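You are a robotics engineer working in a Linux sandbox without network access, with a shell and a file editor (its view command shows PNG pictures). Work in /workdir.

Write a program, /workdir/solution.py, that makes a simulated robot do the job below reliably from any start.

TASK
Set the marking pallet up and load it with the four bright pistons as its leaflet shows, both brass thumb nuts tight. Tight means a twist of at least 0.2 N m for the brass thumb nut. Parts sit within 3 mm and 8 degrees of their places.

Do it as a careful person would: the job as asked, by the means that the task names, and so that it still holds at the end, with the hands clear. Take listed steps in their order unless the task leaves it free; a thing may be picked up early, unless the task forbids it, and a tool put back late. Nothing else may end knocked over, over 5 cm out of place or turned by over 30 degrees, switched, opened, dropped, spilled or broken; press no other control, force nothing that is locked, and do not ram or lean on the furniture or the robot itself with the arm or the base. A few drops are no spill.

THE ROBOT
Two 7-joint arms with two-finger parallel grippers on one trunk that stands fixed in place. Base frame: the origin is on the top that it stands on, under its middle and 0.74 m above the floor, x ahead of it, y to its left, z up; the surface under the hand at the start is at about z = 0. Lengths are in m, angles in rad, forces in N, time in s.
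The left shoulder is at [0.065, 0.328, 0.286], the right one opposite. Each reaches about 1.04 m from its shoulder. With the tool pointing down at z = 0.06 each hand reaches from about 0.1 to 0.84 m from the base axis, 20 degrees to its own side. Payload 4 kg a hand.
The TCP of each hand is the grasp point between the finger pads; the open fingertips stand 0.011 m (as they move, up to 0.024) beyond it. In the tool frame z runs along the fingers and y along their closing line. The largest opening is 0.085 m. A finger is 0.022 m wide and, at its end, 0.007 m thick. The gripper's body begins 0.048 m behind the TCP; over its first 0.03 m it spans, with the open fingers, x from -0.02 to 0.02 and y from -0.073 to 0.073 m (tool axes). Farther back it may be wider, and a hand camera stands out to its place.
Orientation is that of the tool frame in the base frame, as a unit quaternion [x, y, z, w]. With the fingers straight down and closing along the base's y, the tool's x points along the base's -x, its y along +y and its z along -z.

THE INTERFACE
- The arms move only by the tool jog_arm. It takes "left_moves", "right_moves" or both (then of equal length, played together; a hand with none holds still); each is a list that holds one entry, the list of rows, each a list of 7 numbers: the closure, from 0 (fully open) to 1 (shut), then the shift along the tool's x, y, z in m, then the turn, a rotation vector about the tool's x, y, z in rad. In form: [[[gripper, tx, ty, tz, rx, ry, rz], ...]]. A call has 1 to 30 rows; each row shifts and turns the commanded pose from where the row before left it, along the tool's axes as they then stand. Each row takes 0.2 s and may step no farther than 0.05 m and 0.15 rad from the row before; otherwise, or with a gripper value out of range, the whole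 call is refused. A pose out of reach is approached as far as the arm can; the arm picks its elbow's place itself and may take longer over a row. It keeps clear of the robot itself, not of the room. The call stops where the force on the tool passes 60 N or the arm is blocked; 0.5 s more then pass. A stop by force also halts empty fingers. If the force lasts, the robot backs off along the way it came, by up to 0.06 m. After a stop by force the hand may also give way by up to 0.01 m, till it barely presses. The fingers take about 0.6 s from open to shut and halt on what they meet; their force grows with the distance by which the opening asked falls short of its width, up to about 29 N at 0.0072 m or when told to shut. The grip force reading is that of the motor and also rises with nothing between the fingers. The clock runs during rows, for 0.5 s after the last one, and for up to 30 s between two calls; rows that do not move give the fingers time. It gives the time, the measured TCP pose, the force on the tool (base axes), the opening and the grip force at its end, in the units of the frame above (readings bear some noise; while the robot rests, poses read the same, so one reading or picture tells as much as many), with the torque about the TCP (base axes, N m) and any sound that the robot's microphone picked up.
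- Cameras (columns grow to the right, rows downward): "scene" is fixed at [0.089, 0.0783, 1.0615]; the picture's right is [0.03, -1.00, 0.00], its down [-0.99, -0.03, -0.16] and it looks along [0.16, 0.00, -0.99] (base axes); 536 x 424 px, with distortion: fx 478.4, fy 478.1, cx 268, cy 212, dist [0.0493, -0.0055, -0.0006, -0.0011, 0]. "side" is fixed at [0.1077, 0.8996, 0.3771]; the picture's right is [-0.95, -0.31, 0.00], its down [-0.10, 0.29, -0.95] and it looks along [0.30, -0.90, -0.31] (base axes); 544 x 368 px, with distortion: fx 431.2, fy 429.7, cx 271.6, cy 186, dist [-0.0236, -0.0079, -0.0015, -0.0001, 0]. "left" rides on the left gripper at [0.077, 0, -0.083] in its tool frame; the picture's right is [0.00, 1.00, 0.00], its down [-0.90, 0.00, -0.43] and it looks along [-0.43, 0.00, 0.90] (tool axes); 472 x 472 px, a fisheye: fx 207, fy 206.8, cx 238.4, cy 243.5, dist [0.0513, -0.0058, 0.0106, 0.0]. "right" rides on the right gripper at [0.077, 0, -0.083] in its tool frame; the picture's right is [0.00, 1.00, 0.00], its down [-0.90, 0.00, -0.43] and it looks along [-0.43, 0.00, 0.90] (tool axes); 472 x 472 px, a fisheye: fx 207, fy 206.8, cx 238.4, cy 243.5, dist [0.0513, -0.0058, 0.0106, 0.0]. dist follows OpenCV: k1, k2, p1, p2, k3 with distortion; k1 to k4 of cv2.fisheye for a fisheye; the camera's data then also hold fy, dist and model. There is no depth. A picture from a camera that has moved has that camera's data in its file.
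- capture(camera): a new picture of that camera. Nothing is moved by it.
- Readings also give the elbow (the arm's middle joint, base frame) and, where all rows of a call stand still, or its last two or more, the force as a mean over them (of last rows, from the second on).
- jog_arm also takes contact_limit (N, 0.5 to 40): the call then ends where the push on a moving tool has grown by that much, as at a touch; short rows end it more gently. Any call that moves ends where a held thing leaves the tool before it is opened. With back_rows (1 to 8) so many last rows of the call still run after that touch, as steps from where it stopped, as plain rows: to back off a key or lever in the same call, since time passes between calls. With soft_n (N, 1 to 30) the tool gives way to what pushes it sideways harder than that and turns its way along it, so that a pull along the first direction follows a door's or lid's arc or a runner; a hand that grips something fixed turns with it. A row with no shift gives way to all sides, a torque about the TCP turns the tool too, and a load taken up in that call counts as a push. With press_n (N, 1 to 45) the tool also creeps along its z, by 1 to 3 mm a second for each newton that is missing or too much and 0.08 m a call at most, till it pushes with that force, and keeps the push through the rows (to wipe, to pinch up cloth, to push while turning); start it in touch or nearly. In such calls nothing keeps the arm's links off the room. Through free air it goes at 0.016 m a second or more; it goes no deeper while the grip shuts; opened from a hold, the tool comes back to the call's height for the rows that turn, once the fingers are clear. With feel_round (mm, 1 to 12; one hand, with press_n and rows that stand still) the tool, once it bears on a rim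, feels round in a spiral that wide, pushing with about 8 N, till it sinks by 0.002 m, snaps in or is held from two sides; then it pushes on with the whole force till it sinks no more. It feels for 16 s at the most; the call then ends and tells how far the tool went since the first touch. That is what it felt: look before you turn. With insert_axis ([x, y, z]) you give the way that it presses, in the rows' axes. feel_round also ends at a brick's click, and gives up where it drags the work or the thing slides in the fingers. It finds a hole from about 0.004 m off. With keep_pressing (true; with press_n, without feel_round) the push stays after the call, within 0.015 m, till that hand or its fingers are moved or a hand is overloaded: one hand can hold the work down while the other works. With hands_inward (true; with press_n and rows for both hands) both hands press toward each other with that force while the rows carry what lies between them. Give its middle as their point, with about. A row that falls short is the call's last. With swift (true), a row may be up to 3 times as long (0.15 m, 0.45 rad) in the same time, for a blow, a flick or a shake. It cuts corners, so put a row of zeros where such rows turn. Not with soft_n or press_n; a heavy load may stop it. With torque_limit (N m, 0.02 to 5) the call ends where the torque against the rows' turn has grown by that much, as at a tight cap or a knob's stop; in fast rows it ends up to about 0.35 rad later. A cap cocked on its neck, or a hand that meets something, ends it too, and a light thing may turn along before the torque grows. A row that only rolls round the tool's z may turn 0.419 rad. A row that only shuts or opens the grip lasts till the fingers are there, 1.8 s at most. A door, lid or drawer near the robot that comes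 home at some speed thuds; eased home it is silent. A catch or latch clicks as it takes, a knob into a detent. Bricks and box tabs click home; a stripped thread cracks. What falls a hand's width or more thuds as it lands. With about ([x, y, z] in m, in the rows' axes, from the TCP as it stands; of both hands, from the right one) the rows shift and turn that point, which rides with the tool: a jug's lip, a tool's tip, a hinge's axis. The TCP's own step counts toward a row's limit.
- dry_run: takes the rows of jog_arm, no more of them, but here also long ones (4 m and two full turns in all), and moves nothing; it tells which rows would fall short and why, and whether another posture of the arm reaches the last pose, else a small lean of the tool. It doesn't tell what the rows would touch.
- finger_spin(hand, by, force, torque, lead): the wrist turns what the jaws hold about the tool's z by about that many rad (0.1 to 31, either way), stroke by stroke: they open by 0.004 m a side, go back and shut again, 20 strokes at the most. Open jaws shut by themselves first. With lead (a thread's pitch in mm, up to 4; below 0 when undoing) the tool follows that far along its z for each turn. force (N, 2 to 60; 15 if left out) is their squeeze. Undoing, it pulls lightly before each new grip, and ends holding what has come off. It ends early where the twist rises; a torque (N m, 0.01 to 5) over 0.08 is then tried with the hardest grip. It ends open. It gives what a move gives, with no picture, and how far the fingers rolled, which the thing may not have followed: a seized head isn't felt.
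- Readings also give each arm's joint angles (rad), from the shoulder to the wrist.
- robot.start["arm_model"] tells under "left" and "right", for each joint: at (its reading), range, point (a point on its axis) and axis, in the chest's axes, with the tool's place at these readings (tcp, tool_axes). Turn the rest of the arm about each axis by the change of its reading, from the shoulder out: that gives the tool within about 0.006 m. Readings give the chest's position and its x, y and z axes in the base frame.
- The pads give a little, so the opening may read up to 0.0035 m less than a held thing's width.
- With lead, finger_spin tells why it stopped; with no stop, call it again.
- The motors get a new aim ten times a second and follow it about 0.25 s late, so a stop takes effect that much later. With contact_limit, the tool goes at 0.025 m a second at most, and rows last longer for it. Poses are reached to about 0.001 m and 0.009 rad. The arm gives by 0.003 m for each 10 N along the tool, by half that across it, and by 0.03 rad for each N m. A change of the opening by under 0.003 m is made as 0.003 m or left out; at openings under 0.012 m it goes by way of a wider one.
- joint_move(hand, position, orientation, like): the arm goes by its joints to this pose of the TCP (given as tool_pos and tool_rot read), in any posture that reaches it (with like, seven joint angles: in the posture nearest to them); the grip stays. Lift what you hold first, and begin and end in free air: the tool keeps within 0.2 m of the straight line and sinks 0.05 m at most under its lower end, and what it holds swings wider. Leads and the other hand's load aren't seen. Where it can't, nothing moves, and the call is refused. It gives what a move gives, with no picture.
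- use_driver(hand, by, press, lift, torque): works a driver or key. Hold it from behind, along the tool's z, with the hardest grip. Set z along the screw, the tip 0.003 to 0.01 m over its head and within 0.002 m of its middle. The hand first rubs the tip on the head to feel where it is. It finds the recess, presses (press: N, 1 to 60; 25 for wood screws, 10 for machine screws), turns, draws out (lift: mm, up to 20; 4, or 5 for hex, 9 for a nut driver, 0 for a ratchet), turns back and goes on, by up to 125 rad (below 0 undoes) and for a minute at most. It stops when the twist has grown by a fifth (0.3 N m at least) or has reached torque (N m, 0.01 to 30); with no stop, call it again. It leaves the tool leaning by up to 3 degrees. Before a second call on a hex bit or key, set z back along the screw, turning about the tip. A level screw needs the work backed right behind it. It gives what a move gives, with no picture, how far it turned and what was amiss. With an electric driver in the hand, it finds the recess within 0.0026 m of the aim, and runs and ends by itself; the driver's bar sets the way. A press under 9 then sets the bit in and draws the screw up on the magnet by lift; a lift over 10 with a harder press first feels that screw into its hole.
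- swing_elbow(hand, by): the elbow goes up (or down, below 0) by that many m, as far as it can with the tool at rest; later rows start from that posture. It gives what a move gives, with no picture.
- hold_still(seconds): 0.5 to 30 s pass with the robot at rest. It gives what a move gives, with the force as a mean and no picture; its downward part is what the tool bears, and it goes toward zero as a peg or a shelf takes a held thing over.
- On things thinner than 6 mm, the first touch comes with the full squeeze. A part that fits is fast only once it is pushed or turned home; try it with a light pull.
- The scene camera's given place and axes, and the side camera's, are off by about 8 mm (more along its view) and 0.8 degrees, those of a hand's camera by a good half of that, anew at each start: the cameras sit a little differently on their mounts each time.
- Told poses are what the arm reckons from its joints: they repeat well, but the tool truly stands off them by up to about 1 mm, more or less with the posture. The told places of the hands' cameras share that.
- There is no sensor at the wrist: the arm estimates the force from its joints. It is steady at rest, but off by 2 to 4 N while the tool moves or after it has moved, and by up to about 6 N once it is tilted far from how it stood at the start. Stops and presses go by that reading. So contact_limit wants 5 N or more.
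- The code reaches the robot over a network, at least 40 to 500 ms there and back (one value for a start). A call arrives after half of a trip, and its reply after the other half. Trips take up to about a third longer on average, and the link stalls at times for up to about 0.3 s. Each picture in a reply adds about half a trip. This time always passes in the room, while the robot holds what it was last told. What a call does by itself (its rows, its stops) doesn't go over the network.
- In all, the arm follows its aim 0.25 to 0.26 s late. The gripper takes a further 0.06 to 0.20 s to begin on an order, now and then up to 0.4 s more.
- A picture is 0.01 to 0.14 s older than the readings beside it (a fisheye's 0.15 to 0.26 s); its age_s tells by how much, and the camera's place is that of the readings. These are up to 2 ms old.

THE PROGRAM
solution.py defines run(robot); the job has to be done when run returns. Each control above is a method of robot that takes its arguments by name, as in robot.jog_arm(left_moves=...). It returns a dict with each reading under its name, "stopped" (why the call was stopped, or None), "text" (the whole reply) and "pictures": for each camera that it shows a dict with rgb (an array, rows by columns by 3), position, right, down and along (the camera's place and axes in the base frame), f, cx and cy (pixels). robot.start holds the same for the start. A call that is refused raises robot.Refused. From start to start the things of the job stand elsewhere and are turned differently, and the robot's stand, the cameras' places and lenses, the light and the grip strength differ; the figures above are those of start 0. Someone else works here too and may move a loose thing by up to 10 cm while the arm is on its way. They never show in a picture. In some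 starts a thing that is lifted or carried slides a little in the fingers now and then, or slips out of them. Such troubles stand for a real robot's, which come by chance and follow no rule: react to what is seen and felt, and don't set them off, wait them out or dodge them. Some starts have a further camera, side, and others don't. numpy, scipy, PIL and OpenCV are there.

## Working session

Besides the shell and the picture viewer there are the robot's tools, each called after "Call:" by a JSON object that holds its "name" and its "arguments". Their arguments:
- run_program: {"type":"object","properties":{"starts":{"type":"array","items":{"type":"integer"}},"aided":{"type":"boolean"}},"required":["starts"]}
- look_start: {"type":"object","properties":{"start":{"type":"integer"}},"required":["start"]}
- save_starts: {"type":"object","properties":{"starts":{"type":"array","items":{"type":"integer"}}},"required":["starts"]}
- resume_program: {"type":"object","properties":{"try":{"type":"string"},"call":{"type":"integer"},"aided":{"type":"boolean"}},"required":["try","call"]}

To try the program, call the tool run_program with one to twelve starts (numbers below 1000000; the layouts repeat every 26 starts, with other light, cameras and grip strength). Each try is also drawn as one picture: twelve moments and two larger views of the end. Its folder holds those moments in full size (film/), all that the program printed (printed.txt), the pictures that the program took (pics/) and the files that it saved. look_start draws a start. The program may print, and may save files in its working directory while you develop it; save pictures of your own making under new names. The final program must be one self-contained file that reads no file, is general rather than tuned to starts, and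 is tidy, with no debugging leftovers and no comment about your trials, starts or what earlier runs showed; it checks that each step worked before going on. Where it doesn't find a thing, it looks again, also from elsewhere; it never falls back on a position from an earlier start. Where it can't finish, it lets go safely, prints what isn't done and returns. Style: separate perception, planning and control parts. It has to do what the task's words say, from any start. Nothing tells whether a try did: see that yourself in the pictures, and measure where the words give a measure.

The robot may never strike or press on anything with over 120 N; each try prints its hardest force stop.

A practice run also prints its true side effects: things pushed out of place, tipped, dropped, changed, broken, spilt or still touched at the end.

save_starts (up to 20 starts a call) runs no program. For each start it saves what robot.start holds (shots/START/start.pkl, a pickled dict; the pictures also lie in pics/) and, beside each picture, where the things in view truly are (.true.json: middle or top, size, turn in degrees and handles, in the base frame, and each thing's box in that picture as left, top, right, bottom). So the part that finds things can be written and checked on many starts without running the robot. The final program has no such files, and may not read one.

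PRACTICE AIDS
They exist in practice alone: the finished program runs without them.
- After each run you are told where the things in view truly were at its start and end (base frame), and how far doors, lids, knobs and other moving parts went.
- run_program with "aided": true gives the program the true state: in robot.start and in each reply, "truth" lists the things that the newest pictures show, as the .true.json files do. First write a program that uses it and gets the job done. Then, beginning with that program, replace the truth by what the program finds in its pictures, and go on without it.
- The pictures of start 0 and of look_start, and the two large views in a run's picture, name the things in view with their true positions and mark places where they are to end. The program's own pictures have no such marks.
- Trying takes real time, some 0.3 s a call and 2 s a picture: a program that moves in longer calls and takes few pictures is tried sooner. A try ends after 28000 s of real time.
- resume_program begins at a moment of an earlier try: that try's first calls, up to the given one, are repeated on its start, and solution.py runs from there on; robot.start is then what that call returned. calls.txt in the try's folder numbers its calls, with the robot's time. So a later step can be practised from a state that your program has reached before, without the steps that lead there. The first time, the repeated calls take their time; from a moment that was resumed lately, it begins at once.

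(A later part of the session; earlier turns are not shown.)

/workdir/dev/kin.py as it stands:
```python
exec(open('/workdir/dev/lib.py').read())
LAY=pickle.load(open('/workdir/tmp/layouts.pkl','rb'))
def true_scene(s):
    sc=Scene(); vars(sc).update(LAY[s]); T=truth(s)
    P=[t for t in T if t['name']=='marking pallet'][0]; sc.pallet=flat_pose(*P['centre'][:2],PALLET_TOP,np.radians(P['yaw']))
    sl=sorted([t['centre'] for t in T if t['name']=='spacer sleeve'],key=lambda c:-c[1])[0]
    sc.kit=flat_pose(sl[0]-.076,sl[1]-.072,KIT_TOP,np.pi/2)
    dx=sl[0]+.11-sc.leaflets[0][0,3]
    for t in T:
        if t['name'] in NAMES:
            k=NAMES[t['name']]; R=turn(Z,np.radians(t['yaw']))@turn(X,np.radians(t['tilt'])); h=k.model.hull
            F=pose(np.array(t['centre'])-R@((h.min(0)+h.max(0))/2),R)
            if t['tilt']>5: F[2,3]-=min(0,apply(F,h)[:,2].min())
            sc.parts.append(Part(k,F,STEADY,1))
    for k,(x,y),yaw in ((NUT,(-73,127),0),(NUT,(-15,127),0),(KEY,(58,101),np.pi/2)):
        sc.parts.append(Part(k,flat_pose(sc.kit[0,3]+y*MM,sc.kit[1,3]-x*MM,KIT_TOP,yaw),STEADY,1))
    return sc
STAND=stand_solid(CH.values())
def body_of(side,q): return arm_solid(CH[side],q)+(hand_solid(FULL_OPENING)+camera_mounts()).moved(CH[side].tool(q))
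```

```bash
cd /workdir; cat build.py dev/hooks.py dev/drop.py dev/resurvey.py dev/views.py; cat dev/log.sh dev/brief.sh
```

```text
import glob,sys
def source(): return "\n\n".join(open(f).read() for f in sorted(glob.glob('/workdir/src/*.py')))
if __name__=='__main__':
    s=source(); a=sys.argv[1:]
    if a and a[0]=='dev':
        s+="\nRESUME = %r\n"%(a[1] if len(a)>1 and a[1]!='-' else None)+open('/workdir/dev/hooks.py').read()
        if len(a)>2: s+=open(a[2]).read()
    compile(s,'solution.py','exec'); open('/workdir/solution.py','w').write(s); print(len(s.split('\n')),'lines')


# ---------------- dev hooks ----------------
import pickle, time, sys, os, traceback
np.set_printoptions(precision=3, suppress=True, linewidth=220)
def show(F): return '(%.1f %.1f %.1f) yaw %.1f tilt %.1f' % (*(F[:3, 3] * 1000), np.degrees(yaw_of(F)), np.degrees(tilt_of(F)))
def rel(A, B):
    D = inverse(A) @ B
    return 'd %s r %s' % ((D[:3, 3] * 1000).round(1), np.degrees(rotvec(D[:3, :3])).round(1))
DEV = dict(n=0, job=None)
class Recorder:
    def __init__(s, robot):
        s._r, s.Refused, s.start = robot, robot.Refused, robot.start
        s.f = type(robot).__name__ != 'Fake'
        s.dump('start', {}, robot.start)
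    def dump(s, name, kw, r):
        if not s.f: return
        if isinstance(r, dict):
            r = dict(r); r['pictures'] = {c: {**p, 'rgb': int(np.asarray(p['rgb']).sum())} for c, p in r.get('pictures', {}).items()}
        with open('log_%02d.pkl' % (DEV['n'] // 150), 'ab') as f: pickle.dump((name, kw, r), f)
    def __getattr__(s, name):
        def call(**kw):
            DEV['n'] += 1
            try: r = getattr(s._r, name)(**kw)
            except s.Refused as e:
                s.dump(name, kw, str(e)); print('  #%d REFUSED' % DEV['n'], name, e); raise
            s.dump(name, kw, r)
            if name == 'capture': print('  #%d capture' % DEV['n']); return r
            side = kw.get('hand') or ('left' if 'left_moves' in kw else 'right')
            extra = ' | '.join(l.replace('the force on the tool changed by as much as was asked; the commanded pose now lies on the row\'s line, as far along as the tool got', 'TOUCH').replace(' (left hand)', '').replace('the left tool went since the first touch', 'went') for l in r['text'].split('\n') if not l.startswith(('time', 'left_', 'right_', 'chest', 'right joints', 'left joints')))
            opts = {k: v for k, v in kw.items() if k not in ('hand', 'position', 'orientation', 'like', 'left_moves', 'right_moves', 'insert_axis')}
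            p = np.array(r[side + '_tool_pos']) * 1000
            aim = [a for a in DEV['job'].scout.rig.arms if a.side == side][0].aim
            err = (p - aim[:3, 3] * 1000).round(1) if name == 'jog_arm' else ''
            print('  #%d %s %s %s %s e%s F%s op %.1f t %.0f %s' % (DEV['n'], side[0], name[:5], opts or '', p.round(1), err, np.array(r[side + '_ft_force']), r[side + '_opening'] * 1000, r['time'], extra))
            return r
        return call
def trace(cls, name, after=None, before=None):
    f = getattr(cls, name)
    def g(*a, **k):
        if before: before(*a, **k)
        t = time.process_time(); r = f(*a, **k)
        if after: after(r, time.process_time() - t, *a, **k)
        return r
    setattr(cls, name, g)
def ptxt(p): return '%s %s sc %.2f gr %.2f %s' % (p.kind.name, show(p.frame), p.score, p.grain * 1000, 'S' if p.spread is STEADY else 'L') + (' bore %.1f' % p.bore if p.kind in PISTONS else '')
def before_update(sc, view, focus=None, enough=0): DEV['parts'] = list(sc.parts); DEV['old'] = None if focus is None else focus.frame
def after_update(r, t, sc, view, focus=None, enough=0):
    for p in sc.parts:
        if p not in DEV['parts']: print('     + ' + ptxt(p))
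    for p in DEV['parts']:
        if p not in sc.parts: print('     - ' + ptxt(p))
    if focus is not None: print('     focus', ptxt(focus), rel(DEV['old'], focus.frame))
    if t > 3: print('     update %.1f s' % t)
trace(Scene, 'update', after_update, before_update)
_held = Scene.find_held
Scene.find_held = lambda sc, *a: _held(*a)
trace(Scene, 'find_held', lambda r, t, sc, v, k, grip, tool, hold: print('     held sup %.2f n %d' % (r.support, r.counts[0]), 'shift', ((apply(r.frame, k.model.middle) - apply(hold, k.model.middle)) * 1000).round(1), 'rot', np.degrees(rotvec(r.frame[:3, :3] @ hold[:3, :3].T)).round(1)))
trace(Scene, 'fit_loaded_pallet', lambda r, t, sc, v, F, reaches: reaches and print('     pallet sup %.2f n %d' % (r.support, r.counts[0]), rel(sc.pallet, r.frame)))
trace(Handler, 'felt_twist', lambda r, t, *a: print('== TWIST %.3f' % r))
trace(Scout, 'inspect', None, lambda s: print('== INSPECT'))
trace(Scene, 'find_seated', lambda r, t, sc, v, k, F, *a: print('     seated', ptxt(r), 'vs release', rel(F, r.frame), 'vs goal', min((rel(sc.pallet @ g, k.twin(r.frame, sc.pallet @ g)) for g in k.goals if norm((sc.pallet @ g - r.frame)[:2, 3]) < .02), default='')))
trace(Scene, 'follow_tab', lambda r, t, sc, v, g: print('     tab hole off by', (sc.tab_offset(g) * 1000).round(1)))
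trace(Planner, 'spinning', lambda r, t, *a: print('== SPIN', None if r is None else 'lean %.0f cost %.1f' % (180 - np.degrees(tilt_of(r.tool)), r.cost)))
trace(Handler, 'choose', lambda r, t, j, p: print('== PICK', ptxt(p), r[0].side, 'cost %.1f pitch %.0f grip %d' % (r[1].cost, 180 - np.degrees(tilt_of(r[1].hold)), p.kind.grips.index(r[1].grip)), 'goal' if r[1].target.goal is not None else 'STAGE%.0f' % np.degrees(tilt_of(r[1].target.frames[0])), '%.1fs' % t))
trace(Planner, 'placing', lambda r, t, *a: print('== PUT', None if r is None else '%s cost %.1f' % (show(r.tool @ r.hold), r.cost)))
trace(Scout, 'calibrate', lambda r, t, j, a: print('== mount', show(a.mount), 'pallet', show(j.scene.pallet)))
trace(Scout, 'survey', lambda r, t, j: print('== SURVEY\n' + '\n'.join('     ' + ptxt(p) for p in sorted(j.scene.parts, key=lambda p: p.kind.name))))
def save_state(j, kind):
    j = j.scout
    if not j.rig.robot.f: return
    sc = j.scene
    st = dict(n=DEV['n'], start={k: v for k, v in DEV['start'].items() if k != 'pictures'}, arm=j.arm.side, ground={k: getattr(sc.ground, k).astype(bool) for k in ('bare', 'filled', 'searched')}, clutter=vars(sc.clutter),
              scene={k: getattr(sc, k) for k in ('pallet', 'kit', 'leaflets', 'bench_end', 'changed')},
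              arms={a.side: dict(mount=a.mount, rest=a.rest, closure=a.closure, aim=a.aim) for a in j.rig.arms},
              parts=[(STEPS.index(p.kind), p.frame, p.spread is STEADY, p.score, p.grain, [i for i, g in enumerate(p.kind.goals) if g is p.goal], p.bore) for p in sc.parts], upset=[STEPS.index(k) for k in sc.upset])
    pickle.dump(st, open('state_%03d.pkl' % DEV['n'], 'wb')); print('== STATE', DEV['n'], kind.name)
trace(Job, 'advance', None, save_state)
_run, _init = run, Job.__init__
def init(j, robot):
    _init(j, robot); DEV['job'] = j
Job.__init__ = init
def load_state(j):
    st, sc = DEV['state'], j.scene
    vars(sc).update(st['scene']); vars(sc.ground).update(st['ground']); sc.ground.filled = sc.ground.filled.astype(int); sc.clutter = Solid(**st['clutter'])
    for a in j.rig.arms:
        vars(a).update(st['arms'][a.side])
        if a.side == st['arm']: j.arm = a
    sc.upset |= {STEPS[k] for k in st.get('upset', [])}
    for k, F, steady, score, grain, g, *bore in st['parts']:
        sc.parts.append(Part(STEPS[k], F, STEADY if steady else LEANING, score, 0, grain, STEPS[k].goals[g[0]] if g else None, 0, 0))
def run(robot):
    DEV['start'] = robot.start
    if RESUME:
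        sts = [pickle.load(open(f if f[0] == '/' else '/workdir/runs/%s/state_%03d.pkl' % (f.split(':')[0], int(f.split(':')[1])), 'rb')) for f in RESUME.split(',')]
        st = DEV['state'] = min(sts, key=lambda st: sum(norm(a['aim'][:3, 3] - robot.start[s + '_tool_pos']) for s, a in st['arms'].items())); DEV['n'] = st['n']
        robot.start.setdefault('arm_model', st['start']['arm_model']); robot.start.setdefault('pictures', {})
        Scout.survey = load_state
    t = time.time()
    try: _run(Recorder(robot))
    except Exception: print('CRASH'); traceback.print_exc(file=sys.stdout)
    print('real %.0f s cpu %.0f s calls %d' % (time.time() - t, time.process_time(), DEV['n']))


# ---------------- dev test: opens the fingers now and then after a lift, to practise picking up fallen parts ----------------
QUOTA = {BLUE_SPIGOT: 1, RED_SPIGOT: 1, PIN: 2, WIDE_PISTON: 1, NARROW_PISTON: 1, KEY: 1, SLEEVE: 1, MASK: 1, NUT: 2}
_take = Handler.take
def take(h, part):
    if 'rng' not in DEV: DEV['rng'] = np.random.default_rng(int(abs(h.scene.pallet[0, 3]) * 1e7) + DEV.get('seed', 0))
    rng, kind, fresh = DEV['rng'], part.kind, not part.fallen and DEV.get('just') is not part.kind
    targets = _take(h, part)
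    DEV['just'] = None
    if QUOTA[kind] and fresh:
        QUOTA[kind] -= 1; DEV['just'] = kind
        arm = h.scout.arm
        way = unit((h.scene.pallet - arm.tool)[:3, 3] * [1, 1, 0]) * rng.uniform(0, 0.05) + rng.normal(0, 0.004, 3) - rng.uniform(0, 0.03) * Z
        arm.jog(shifted(arm.aim, way) @ pose(matrix=rotation(rng.normal(0, 0.06, 3))), contact_limit=12)
        print('== DROP', kind.name, show(arm.tool @ arm.hold))
        arm.set_opening(arm.opening + 0.006); arm.set_opening(0)
        DEV['refund'] = 1
        h.scout.check_load(arm)
    return targets
Handler.take = take
GIVEN_UP = []
_open = Scene.open_goals
Scene.open_goals = lambda sc, kind: [] if kind in GIVEN_UP else _open(sc, kind)
def work(j):
    tries = {kind: 12 + 2 * len(kind.goals) for kind in STEPS}
    while kind := j.scene.next_kind():
        if not tries[kind]:
            print('== GIVE UP', kind.name); GIVEN_UP.append(kind)
            if kind in SPIGOTS or kind in (SLEEVE, MASK): return
            continue
        tries[kind] -= 1
        try:
            j.advance(kind)
            if not j.scene.open_goals(kind): j.scout.inspect()
        except Trouble as trouble:
            print(trouble); j.free_hands()
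        tries[kind] += DEV.pop('refund', 0)
Job.work = work
"""python3 dev/resurvey.py run...: feeds the survey's pictures of a run to the current perception"""
import sys; exec(open('/workdir/dev/views.py').read())
from tools_truth import truth
for run_ in sys.argv[1:]:
    with contextlib.redirect_stdout(io.StringIO()):
        V=views_of(run_); d='/workdir/runs/'+run_
        n0=int(sorted(glob.glob(d+'/state_*.pkl'))[0][-7:-4]); old=scene_at(run_,n0)
        log=load_log(d); st=decode(log[0][2])
        class R: start=st
        rig=Rig(R); first=[rig.view(p) for p in st['pictures'].values()]
        sc=Scene(); t=time.process_time(); sc.read_layout(first); sc.pallet=old.pallet
        vs=[v for n,v in V.items() if n<=n0]
        sc.read_layout(first+vs[:5])
        for v in vs: sc.update(v)
    print(run_,len(vs),'views %.0f s'%(time.process_time()-t),'kit',show(sc.kit),'missing',[k.name for k in STEPS if sc.missing(k)],'leads',[(c,p.round(3)) for c,p in sc.leads])
    compare(sc.parts,truth(int(run_.split('start')[1])%26))
"""views_of(run) -> {call: View} with the calibrated mounts and robot blockers, without replaying"""
exec(open('/workdir/dev/replay.py').read())
import re
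def views_of(run,src=True):
    d='/workdir/runs/'+run; log=load_log(d)
    if 'View' not in globals(): load_code(d,src)
    sts=sorted(glob.glob(d+'/state_*.pkl'),key=lambda f:int(f.split('_')[-1][:-4])); st=pickle.load(open(sts[-1],'rb'))
    off=int(re.search(r'#(\d+)',open(d+'/printed.txt').read()).group(1))-1
    class R: start={**st['start'],**log[0][2]}
    rig=Rig(R); out={}
    for n,(name,kw,r) in enumerate(log):
        if isinstance(r,str) or n==0: continue
        if name!='capture':
            for a in rig.arms: a.read(r)
            continue
        (cam,p),=decode(r)['pictures'].items()
        if cam not in st['arms'] or st['arms'][cam]['mount'] is None: continue
        v=rig.view(p); v.frame=v.told@st['arms'][cam]['mount']; v.trust=1; a=[a for a in rig.arms if a.side==cam][0]; v.tool=a.tool; v.opening=a.opening; out[n+off]=v
    return out
def scene_at(run,n):
    num=lambda f:int(f.split('_')[-1][:-4]); f=[f for f in sorted(glob.glob('/workdir/runs/%s/state_*.pkl'%run),key=num) if num(f)<=n][-1]; st=pickle.load(open(f,'rb')); sc=Scene()
    vars(sc).update(st['scene']); sc.clutter=Solid(**st['clutter'])
    for k,F,steady,score,grain,g,*_ in st['parts']: sc.parts.append(Part(STEPS[k],F,STEADY if steady else LEANING,score,0,grain,STEPS[k].goals[g[0]] if g else None))
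    return sc
#!/bin/bash
# brief log of a run
grep -v "^  #\|held sup\|pallet sup\|== STATE\|focus\|seated\|update " runs/$1/printed.txt | cut -c1-${2:-150}
#!/bin/bash
# very brief log: picks, drops, troubles
grep -v "^  #\|^     \|== PUT\|== STATE\|== INSPECT\|^  File\|^    \|== SPIN\|== mount\|== SURVEY" runs/$1/printed.txt | sed 's/== //; s/ yaw / y/; s/ tilt / t/; s/ sc / s/; s/ gr [0-9.]*//' | cut -c1-${2:-130} | uniq -c | sed 's/^ *1 //'
```

```bash
cd /workdir; cat dev/why.py dev/cover.py dev/plan.py
```

```text
"""state_fake(run, n) -> sc, scout, h from a saved state, for offline planning"""
import sys; ARGV=sys.argv[1:]; sys.argv=sys.argv[:1]
exec(open('/workdir/dev/cover.py').read())
def state_fake(name,n):
    f=[f for f in sorted(glob.glob('/workdir/runs/%s/state_*.pkl'%name),key=lambda f:int(f.split('_')[-1][:-4])) if int(f.split('_')[-1][:-4])<=n][-1]; st=pickle.load(open(f,'rb')); sc=Scene()
    vars(sc).update(st['scene']); sc.clutter=Solid(**st['clutter']); vars(sc.ground).update(st['ground']); sc.ground.filled=sc.ground.filled.astype(int)
    for k,F,steady,score,grain,g,*_ in st['parts']: sc.parts.append(Part(STEPS[k],F,STEADY if steady else LEANING,score,0,grain,STEPS[k].goals[g[0]] if g else None))
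    scout=Scout.__new__(Scout); R=R0(0); R.start={**R.start,**st['start']}; scout.rig=Rig(R); scout.scene=sc; scout.look_at=lambda *a,**k:None
    for a in scout.rig.arms:
        vars(a).update(st['arms'][a.side]); a.posture=a.rest
        if a.side==st['arm']: scout.arm=a
    return sc,scout,Handler(scout)
def explain(sc,scout,h,p):
    G=reachable_grasps(p); k=p.kind; out={}
    for arm in scout.rig.arms:
      pl=scout.planner(arm,p)
      for gs in G:
        for g in gs:
            spins,skews,_=approaches(p,g.grip); tools=p.frame@skews@spins@g.tool; ok=tilt_of(tools)>LEVELLEST
            room=pl.space.hand_room(tools,hand_balls(g.grip.width+PLAY,0))
            c,_=pl.stations(g.grip.width,tools,tools@pose(-HOVER*Z),shifted(tools,.03*Z))
            key=(arm.side[0],k.grips.index(g.grip)); old=out.get(key,(-1,np.inf)); out[key]=(max(old[0],room[ok].max(initial=-1)),min(old[1],c.min()))
    print('  ',' '.join('%s%d:room %.1f cost %.1f |'%(*k,v[0]*1e3,v[1]) for k,v in out.items()))
    print('   spots',[(s*1e3).round()[:2] for s in spare_spots(sc,p,[a.chain for a in scout.rig.arms],scout.rig.stand)],'targets',len(h.place_targets(p)))
"""python3 dev/cover.py kindindex tilt n seed [wall]: plans the recovery of fallen parts in random places"""
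import sys; ARGS=sys.argv[1:]; sys.argv=sys.argv[:1]
exec(open('/workdir/dev/plan.py').read())
def setup(s,k):
    sc,scout,h=fake(s)
    for kk in STEPS[:STEPS.index(k)]:
        for g in kk.goals:
            L=sc.loose(kk)
            if L: sc.parts.remove(L[0])
            sc.parts.append(Part(kk,sc.pallet@g,STEADY,1,goal=g))
    scout.arm=min(scout.rig.arms,key=lambda a:-a.chain.shoulder[1]*sc.middle()[1])
    return sc,scout,h
def throw(sc,scout,p,tilt,rng,wall):
    k=p.kind; home=p.middle*[1,1,0]; obs=sc.obstacles(p)[1:]+scout.rig.stand
    while 1:
        R=turn(Z,rng.uniform(0,6.3))@turn(X,np.radians(tilt))@turn(Z,rng.uniform(0,6.3) if k.is_round or k in SPIGOTS else 0)
        c=home+unit(sc.pallet[:3,3]*[1,1,0]-home)*rng.uniform(0,.08)+rng.normal(0,.05,3)*[1,1,0]
        if c[0]<0 or c[1]>sc.bench_end-.02: continue
        for lev in (0,PALLET_TOP,KIT_TOP):
            F=pose(c+(lev-(k.model.hull@R[2]).min())*Z,R); pts=lambda F:apply(F,np.vstack([k.model.hull,k.model.creases[0][::4]]))
            if obs.distance(pts(F)+.0005*Z).min()>0 and (lev==0 or obs.distance(apply(F,k.model.solid.centre[0])*[1,1,0]+(lev-.002)*Z)<0): break
        else: continue
        if wall:
            way=unit(np.cross(R[:,2],Z))*rng.choice([-1,1]) if tilt%180 else turn(Z,rng.uniform(0,6.3))@X
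            for i in range(80):
                if obs.distance(pts(shifted(F,way*.002))+.0005*Z).min()<=0: break
                F=shifted(F,way*.002)
            else: continue
            if lev and obs.distance(F[:3,3]*[1,1,0]+(lev-.002)*Z)>0: continue
        p.frame=F; return lev
def recover(sc,scout,h,p):
    k=p.kind; out=[]
    for _ in range(5):
        t=time.time()
        try: arm,st,T=h.choose(p)
        except Trouble as e: return out+['FAIL(%.0fs)'%(time.time()-t)]
        scout.arm=arm; d=scout.planner(arm,p).placing(k,st.grip,st.hold,T); arm.posture=d.entry; p.frame=d.tool@d.hold
        tl=round(np.degrees(tilt_of(p.frame)))
        out.append('%s%.1f/g%d/p%.0f/l%.0f>%s/l%.0f(%.0fs)'%(arm.side[0],st.cost,k.grips.index(st.grip),180-np.degrees(tilt_of(st.hold)),180-np.degrees(tilt_of(st.tool)),'GOAL' if d.target.goal is not None else tl,180-np.degrees(tilt_of(d.tool)),time.time()-t))
        if d.target.goal is not None: return out
        if tl==TIPPING:
            R=swing(p.frame[:3,2],unit(unit(p.frame[:3,2]*[1,1,0])*.23+Z))@p.frame[:3,:3]; p.frame=pose(p.frame[:3,3]*[1,1,0]-(k.model.hull@R[2]).min()*Z,R)
    return out+['LOOP']
if __name__=='__main__' and ARGS:
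    k=STEPS[int(ARGS[0])]; tilt=float(ARGS[1]); wall=len(ARGS)>4
    for i in range(int(ARGS[2])):
        rng=np.random.default_rng(int(ARGS[3])*100+i); s=int(rng.integers(26)); sc,scout,h=setup(s,k); p=sc.loose(k)[rng.integers(len(sc.loose(k)))]
        lev=throw(sc,scout,p,tilt,rng,wall); txt='%d L%d %s t%.0f (%.0f %.0f) lev%.0f'%(int(ARGS[3])*100+i,s,k.name,tilt,*p.frame[:2,3]*1e3,lev*1e3)
        print(txt,*recover(sc,scout,h,p),flush=True)
"""python3 dev/plan.py s1 s2 ...: plans the whole job on the true scene"""
exec(open('/workdir/dev/kin.py').read())
class R0:
    def __init__(s,n): s.start=start(n)
def fake(s):
    sc=true_scene(s); scout=Scout.__new__(Scout); scout.rig=Rig(R0(s)); scout.scene=sc
    sp=sc.ground.spots; sc.ground.bare[...,0]=(sp[...,1]<sc.bench_end)&(sp[...,1]>sc.bench_end-.8)&(sp[...,0]<.6)
    for a in scout.rig.arms: a.rest=a.posture=rest_posture(a.chain,sc.obstacles()+scout.rig.stand)
    scout.arm=scout.rig.arms[0]; scout.look_at=lambda *a,**k:None
    return sc,scout,Handler(scout)
def plan_job(s):
    sc,scout,h=fake(s); out=[]; t0=time.time()
    for _ in range(30):
        k=sc.next_kind()
        if not k: break
        if not sc.loose(k): out.append(k.name[:3]+':none'); sc.parts.append(Part(k,sc.pallet@sc.open_goals(k)[0],STEADY,1,goal=sc.open_goals(k)[0])); continue
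        p=sc.loose(k)[0]; t=time.time()
        try: arm,st,T=h.choose(p)
        except Trouble as e: out.append(k.name[:3]+':FAIL'); p.goal=sc.open_goals(k)[0]; p.frame=sc.pallet@p.goal; continue
        scout.arm=arm; d=scout.planner(arm,p).placing(k,st.grip,st.hold,T); arm.posture=d.entry
        p.frame=d.tool@d.hold; p.goal=d.target.goal
        out.append('%s:%s%.1f/p%.0f%s%s%s'%(k.name[:3],arm.side[0],st.cost,180-np.degrees(tilt_of(st.hold)),'g%d'%k.grips.index(st.grip)*int(st.grip is not k.grips[0]),'' if p.goal is not None else '>'+show(p.frame),'(%.0fs)'%(time.time()-t) if time.time()-t>4 else ''))
    print(s,' '.join(out),'%.0fs'%(time.time()-t0),flush=True)
if __name__=='__main__' and len(sys.argv)>1:
    for s in sys.argv[1:]: plan_job(int(s))
```

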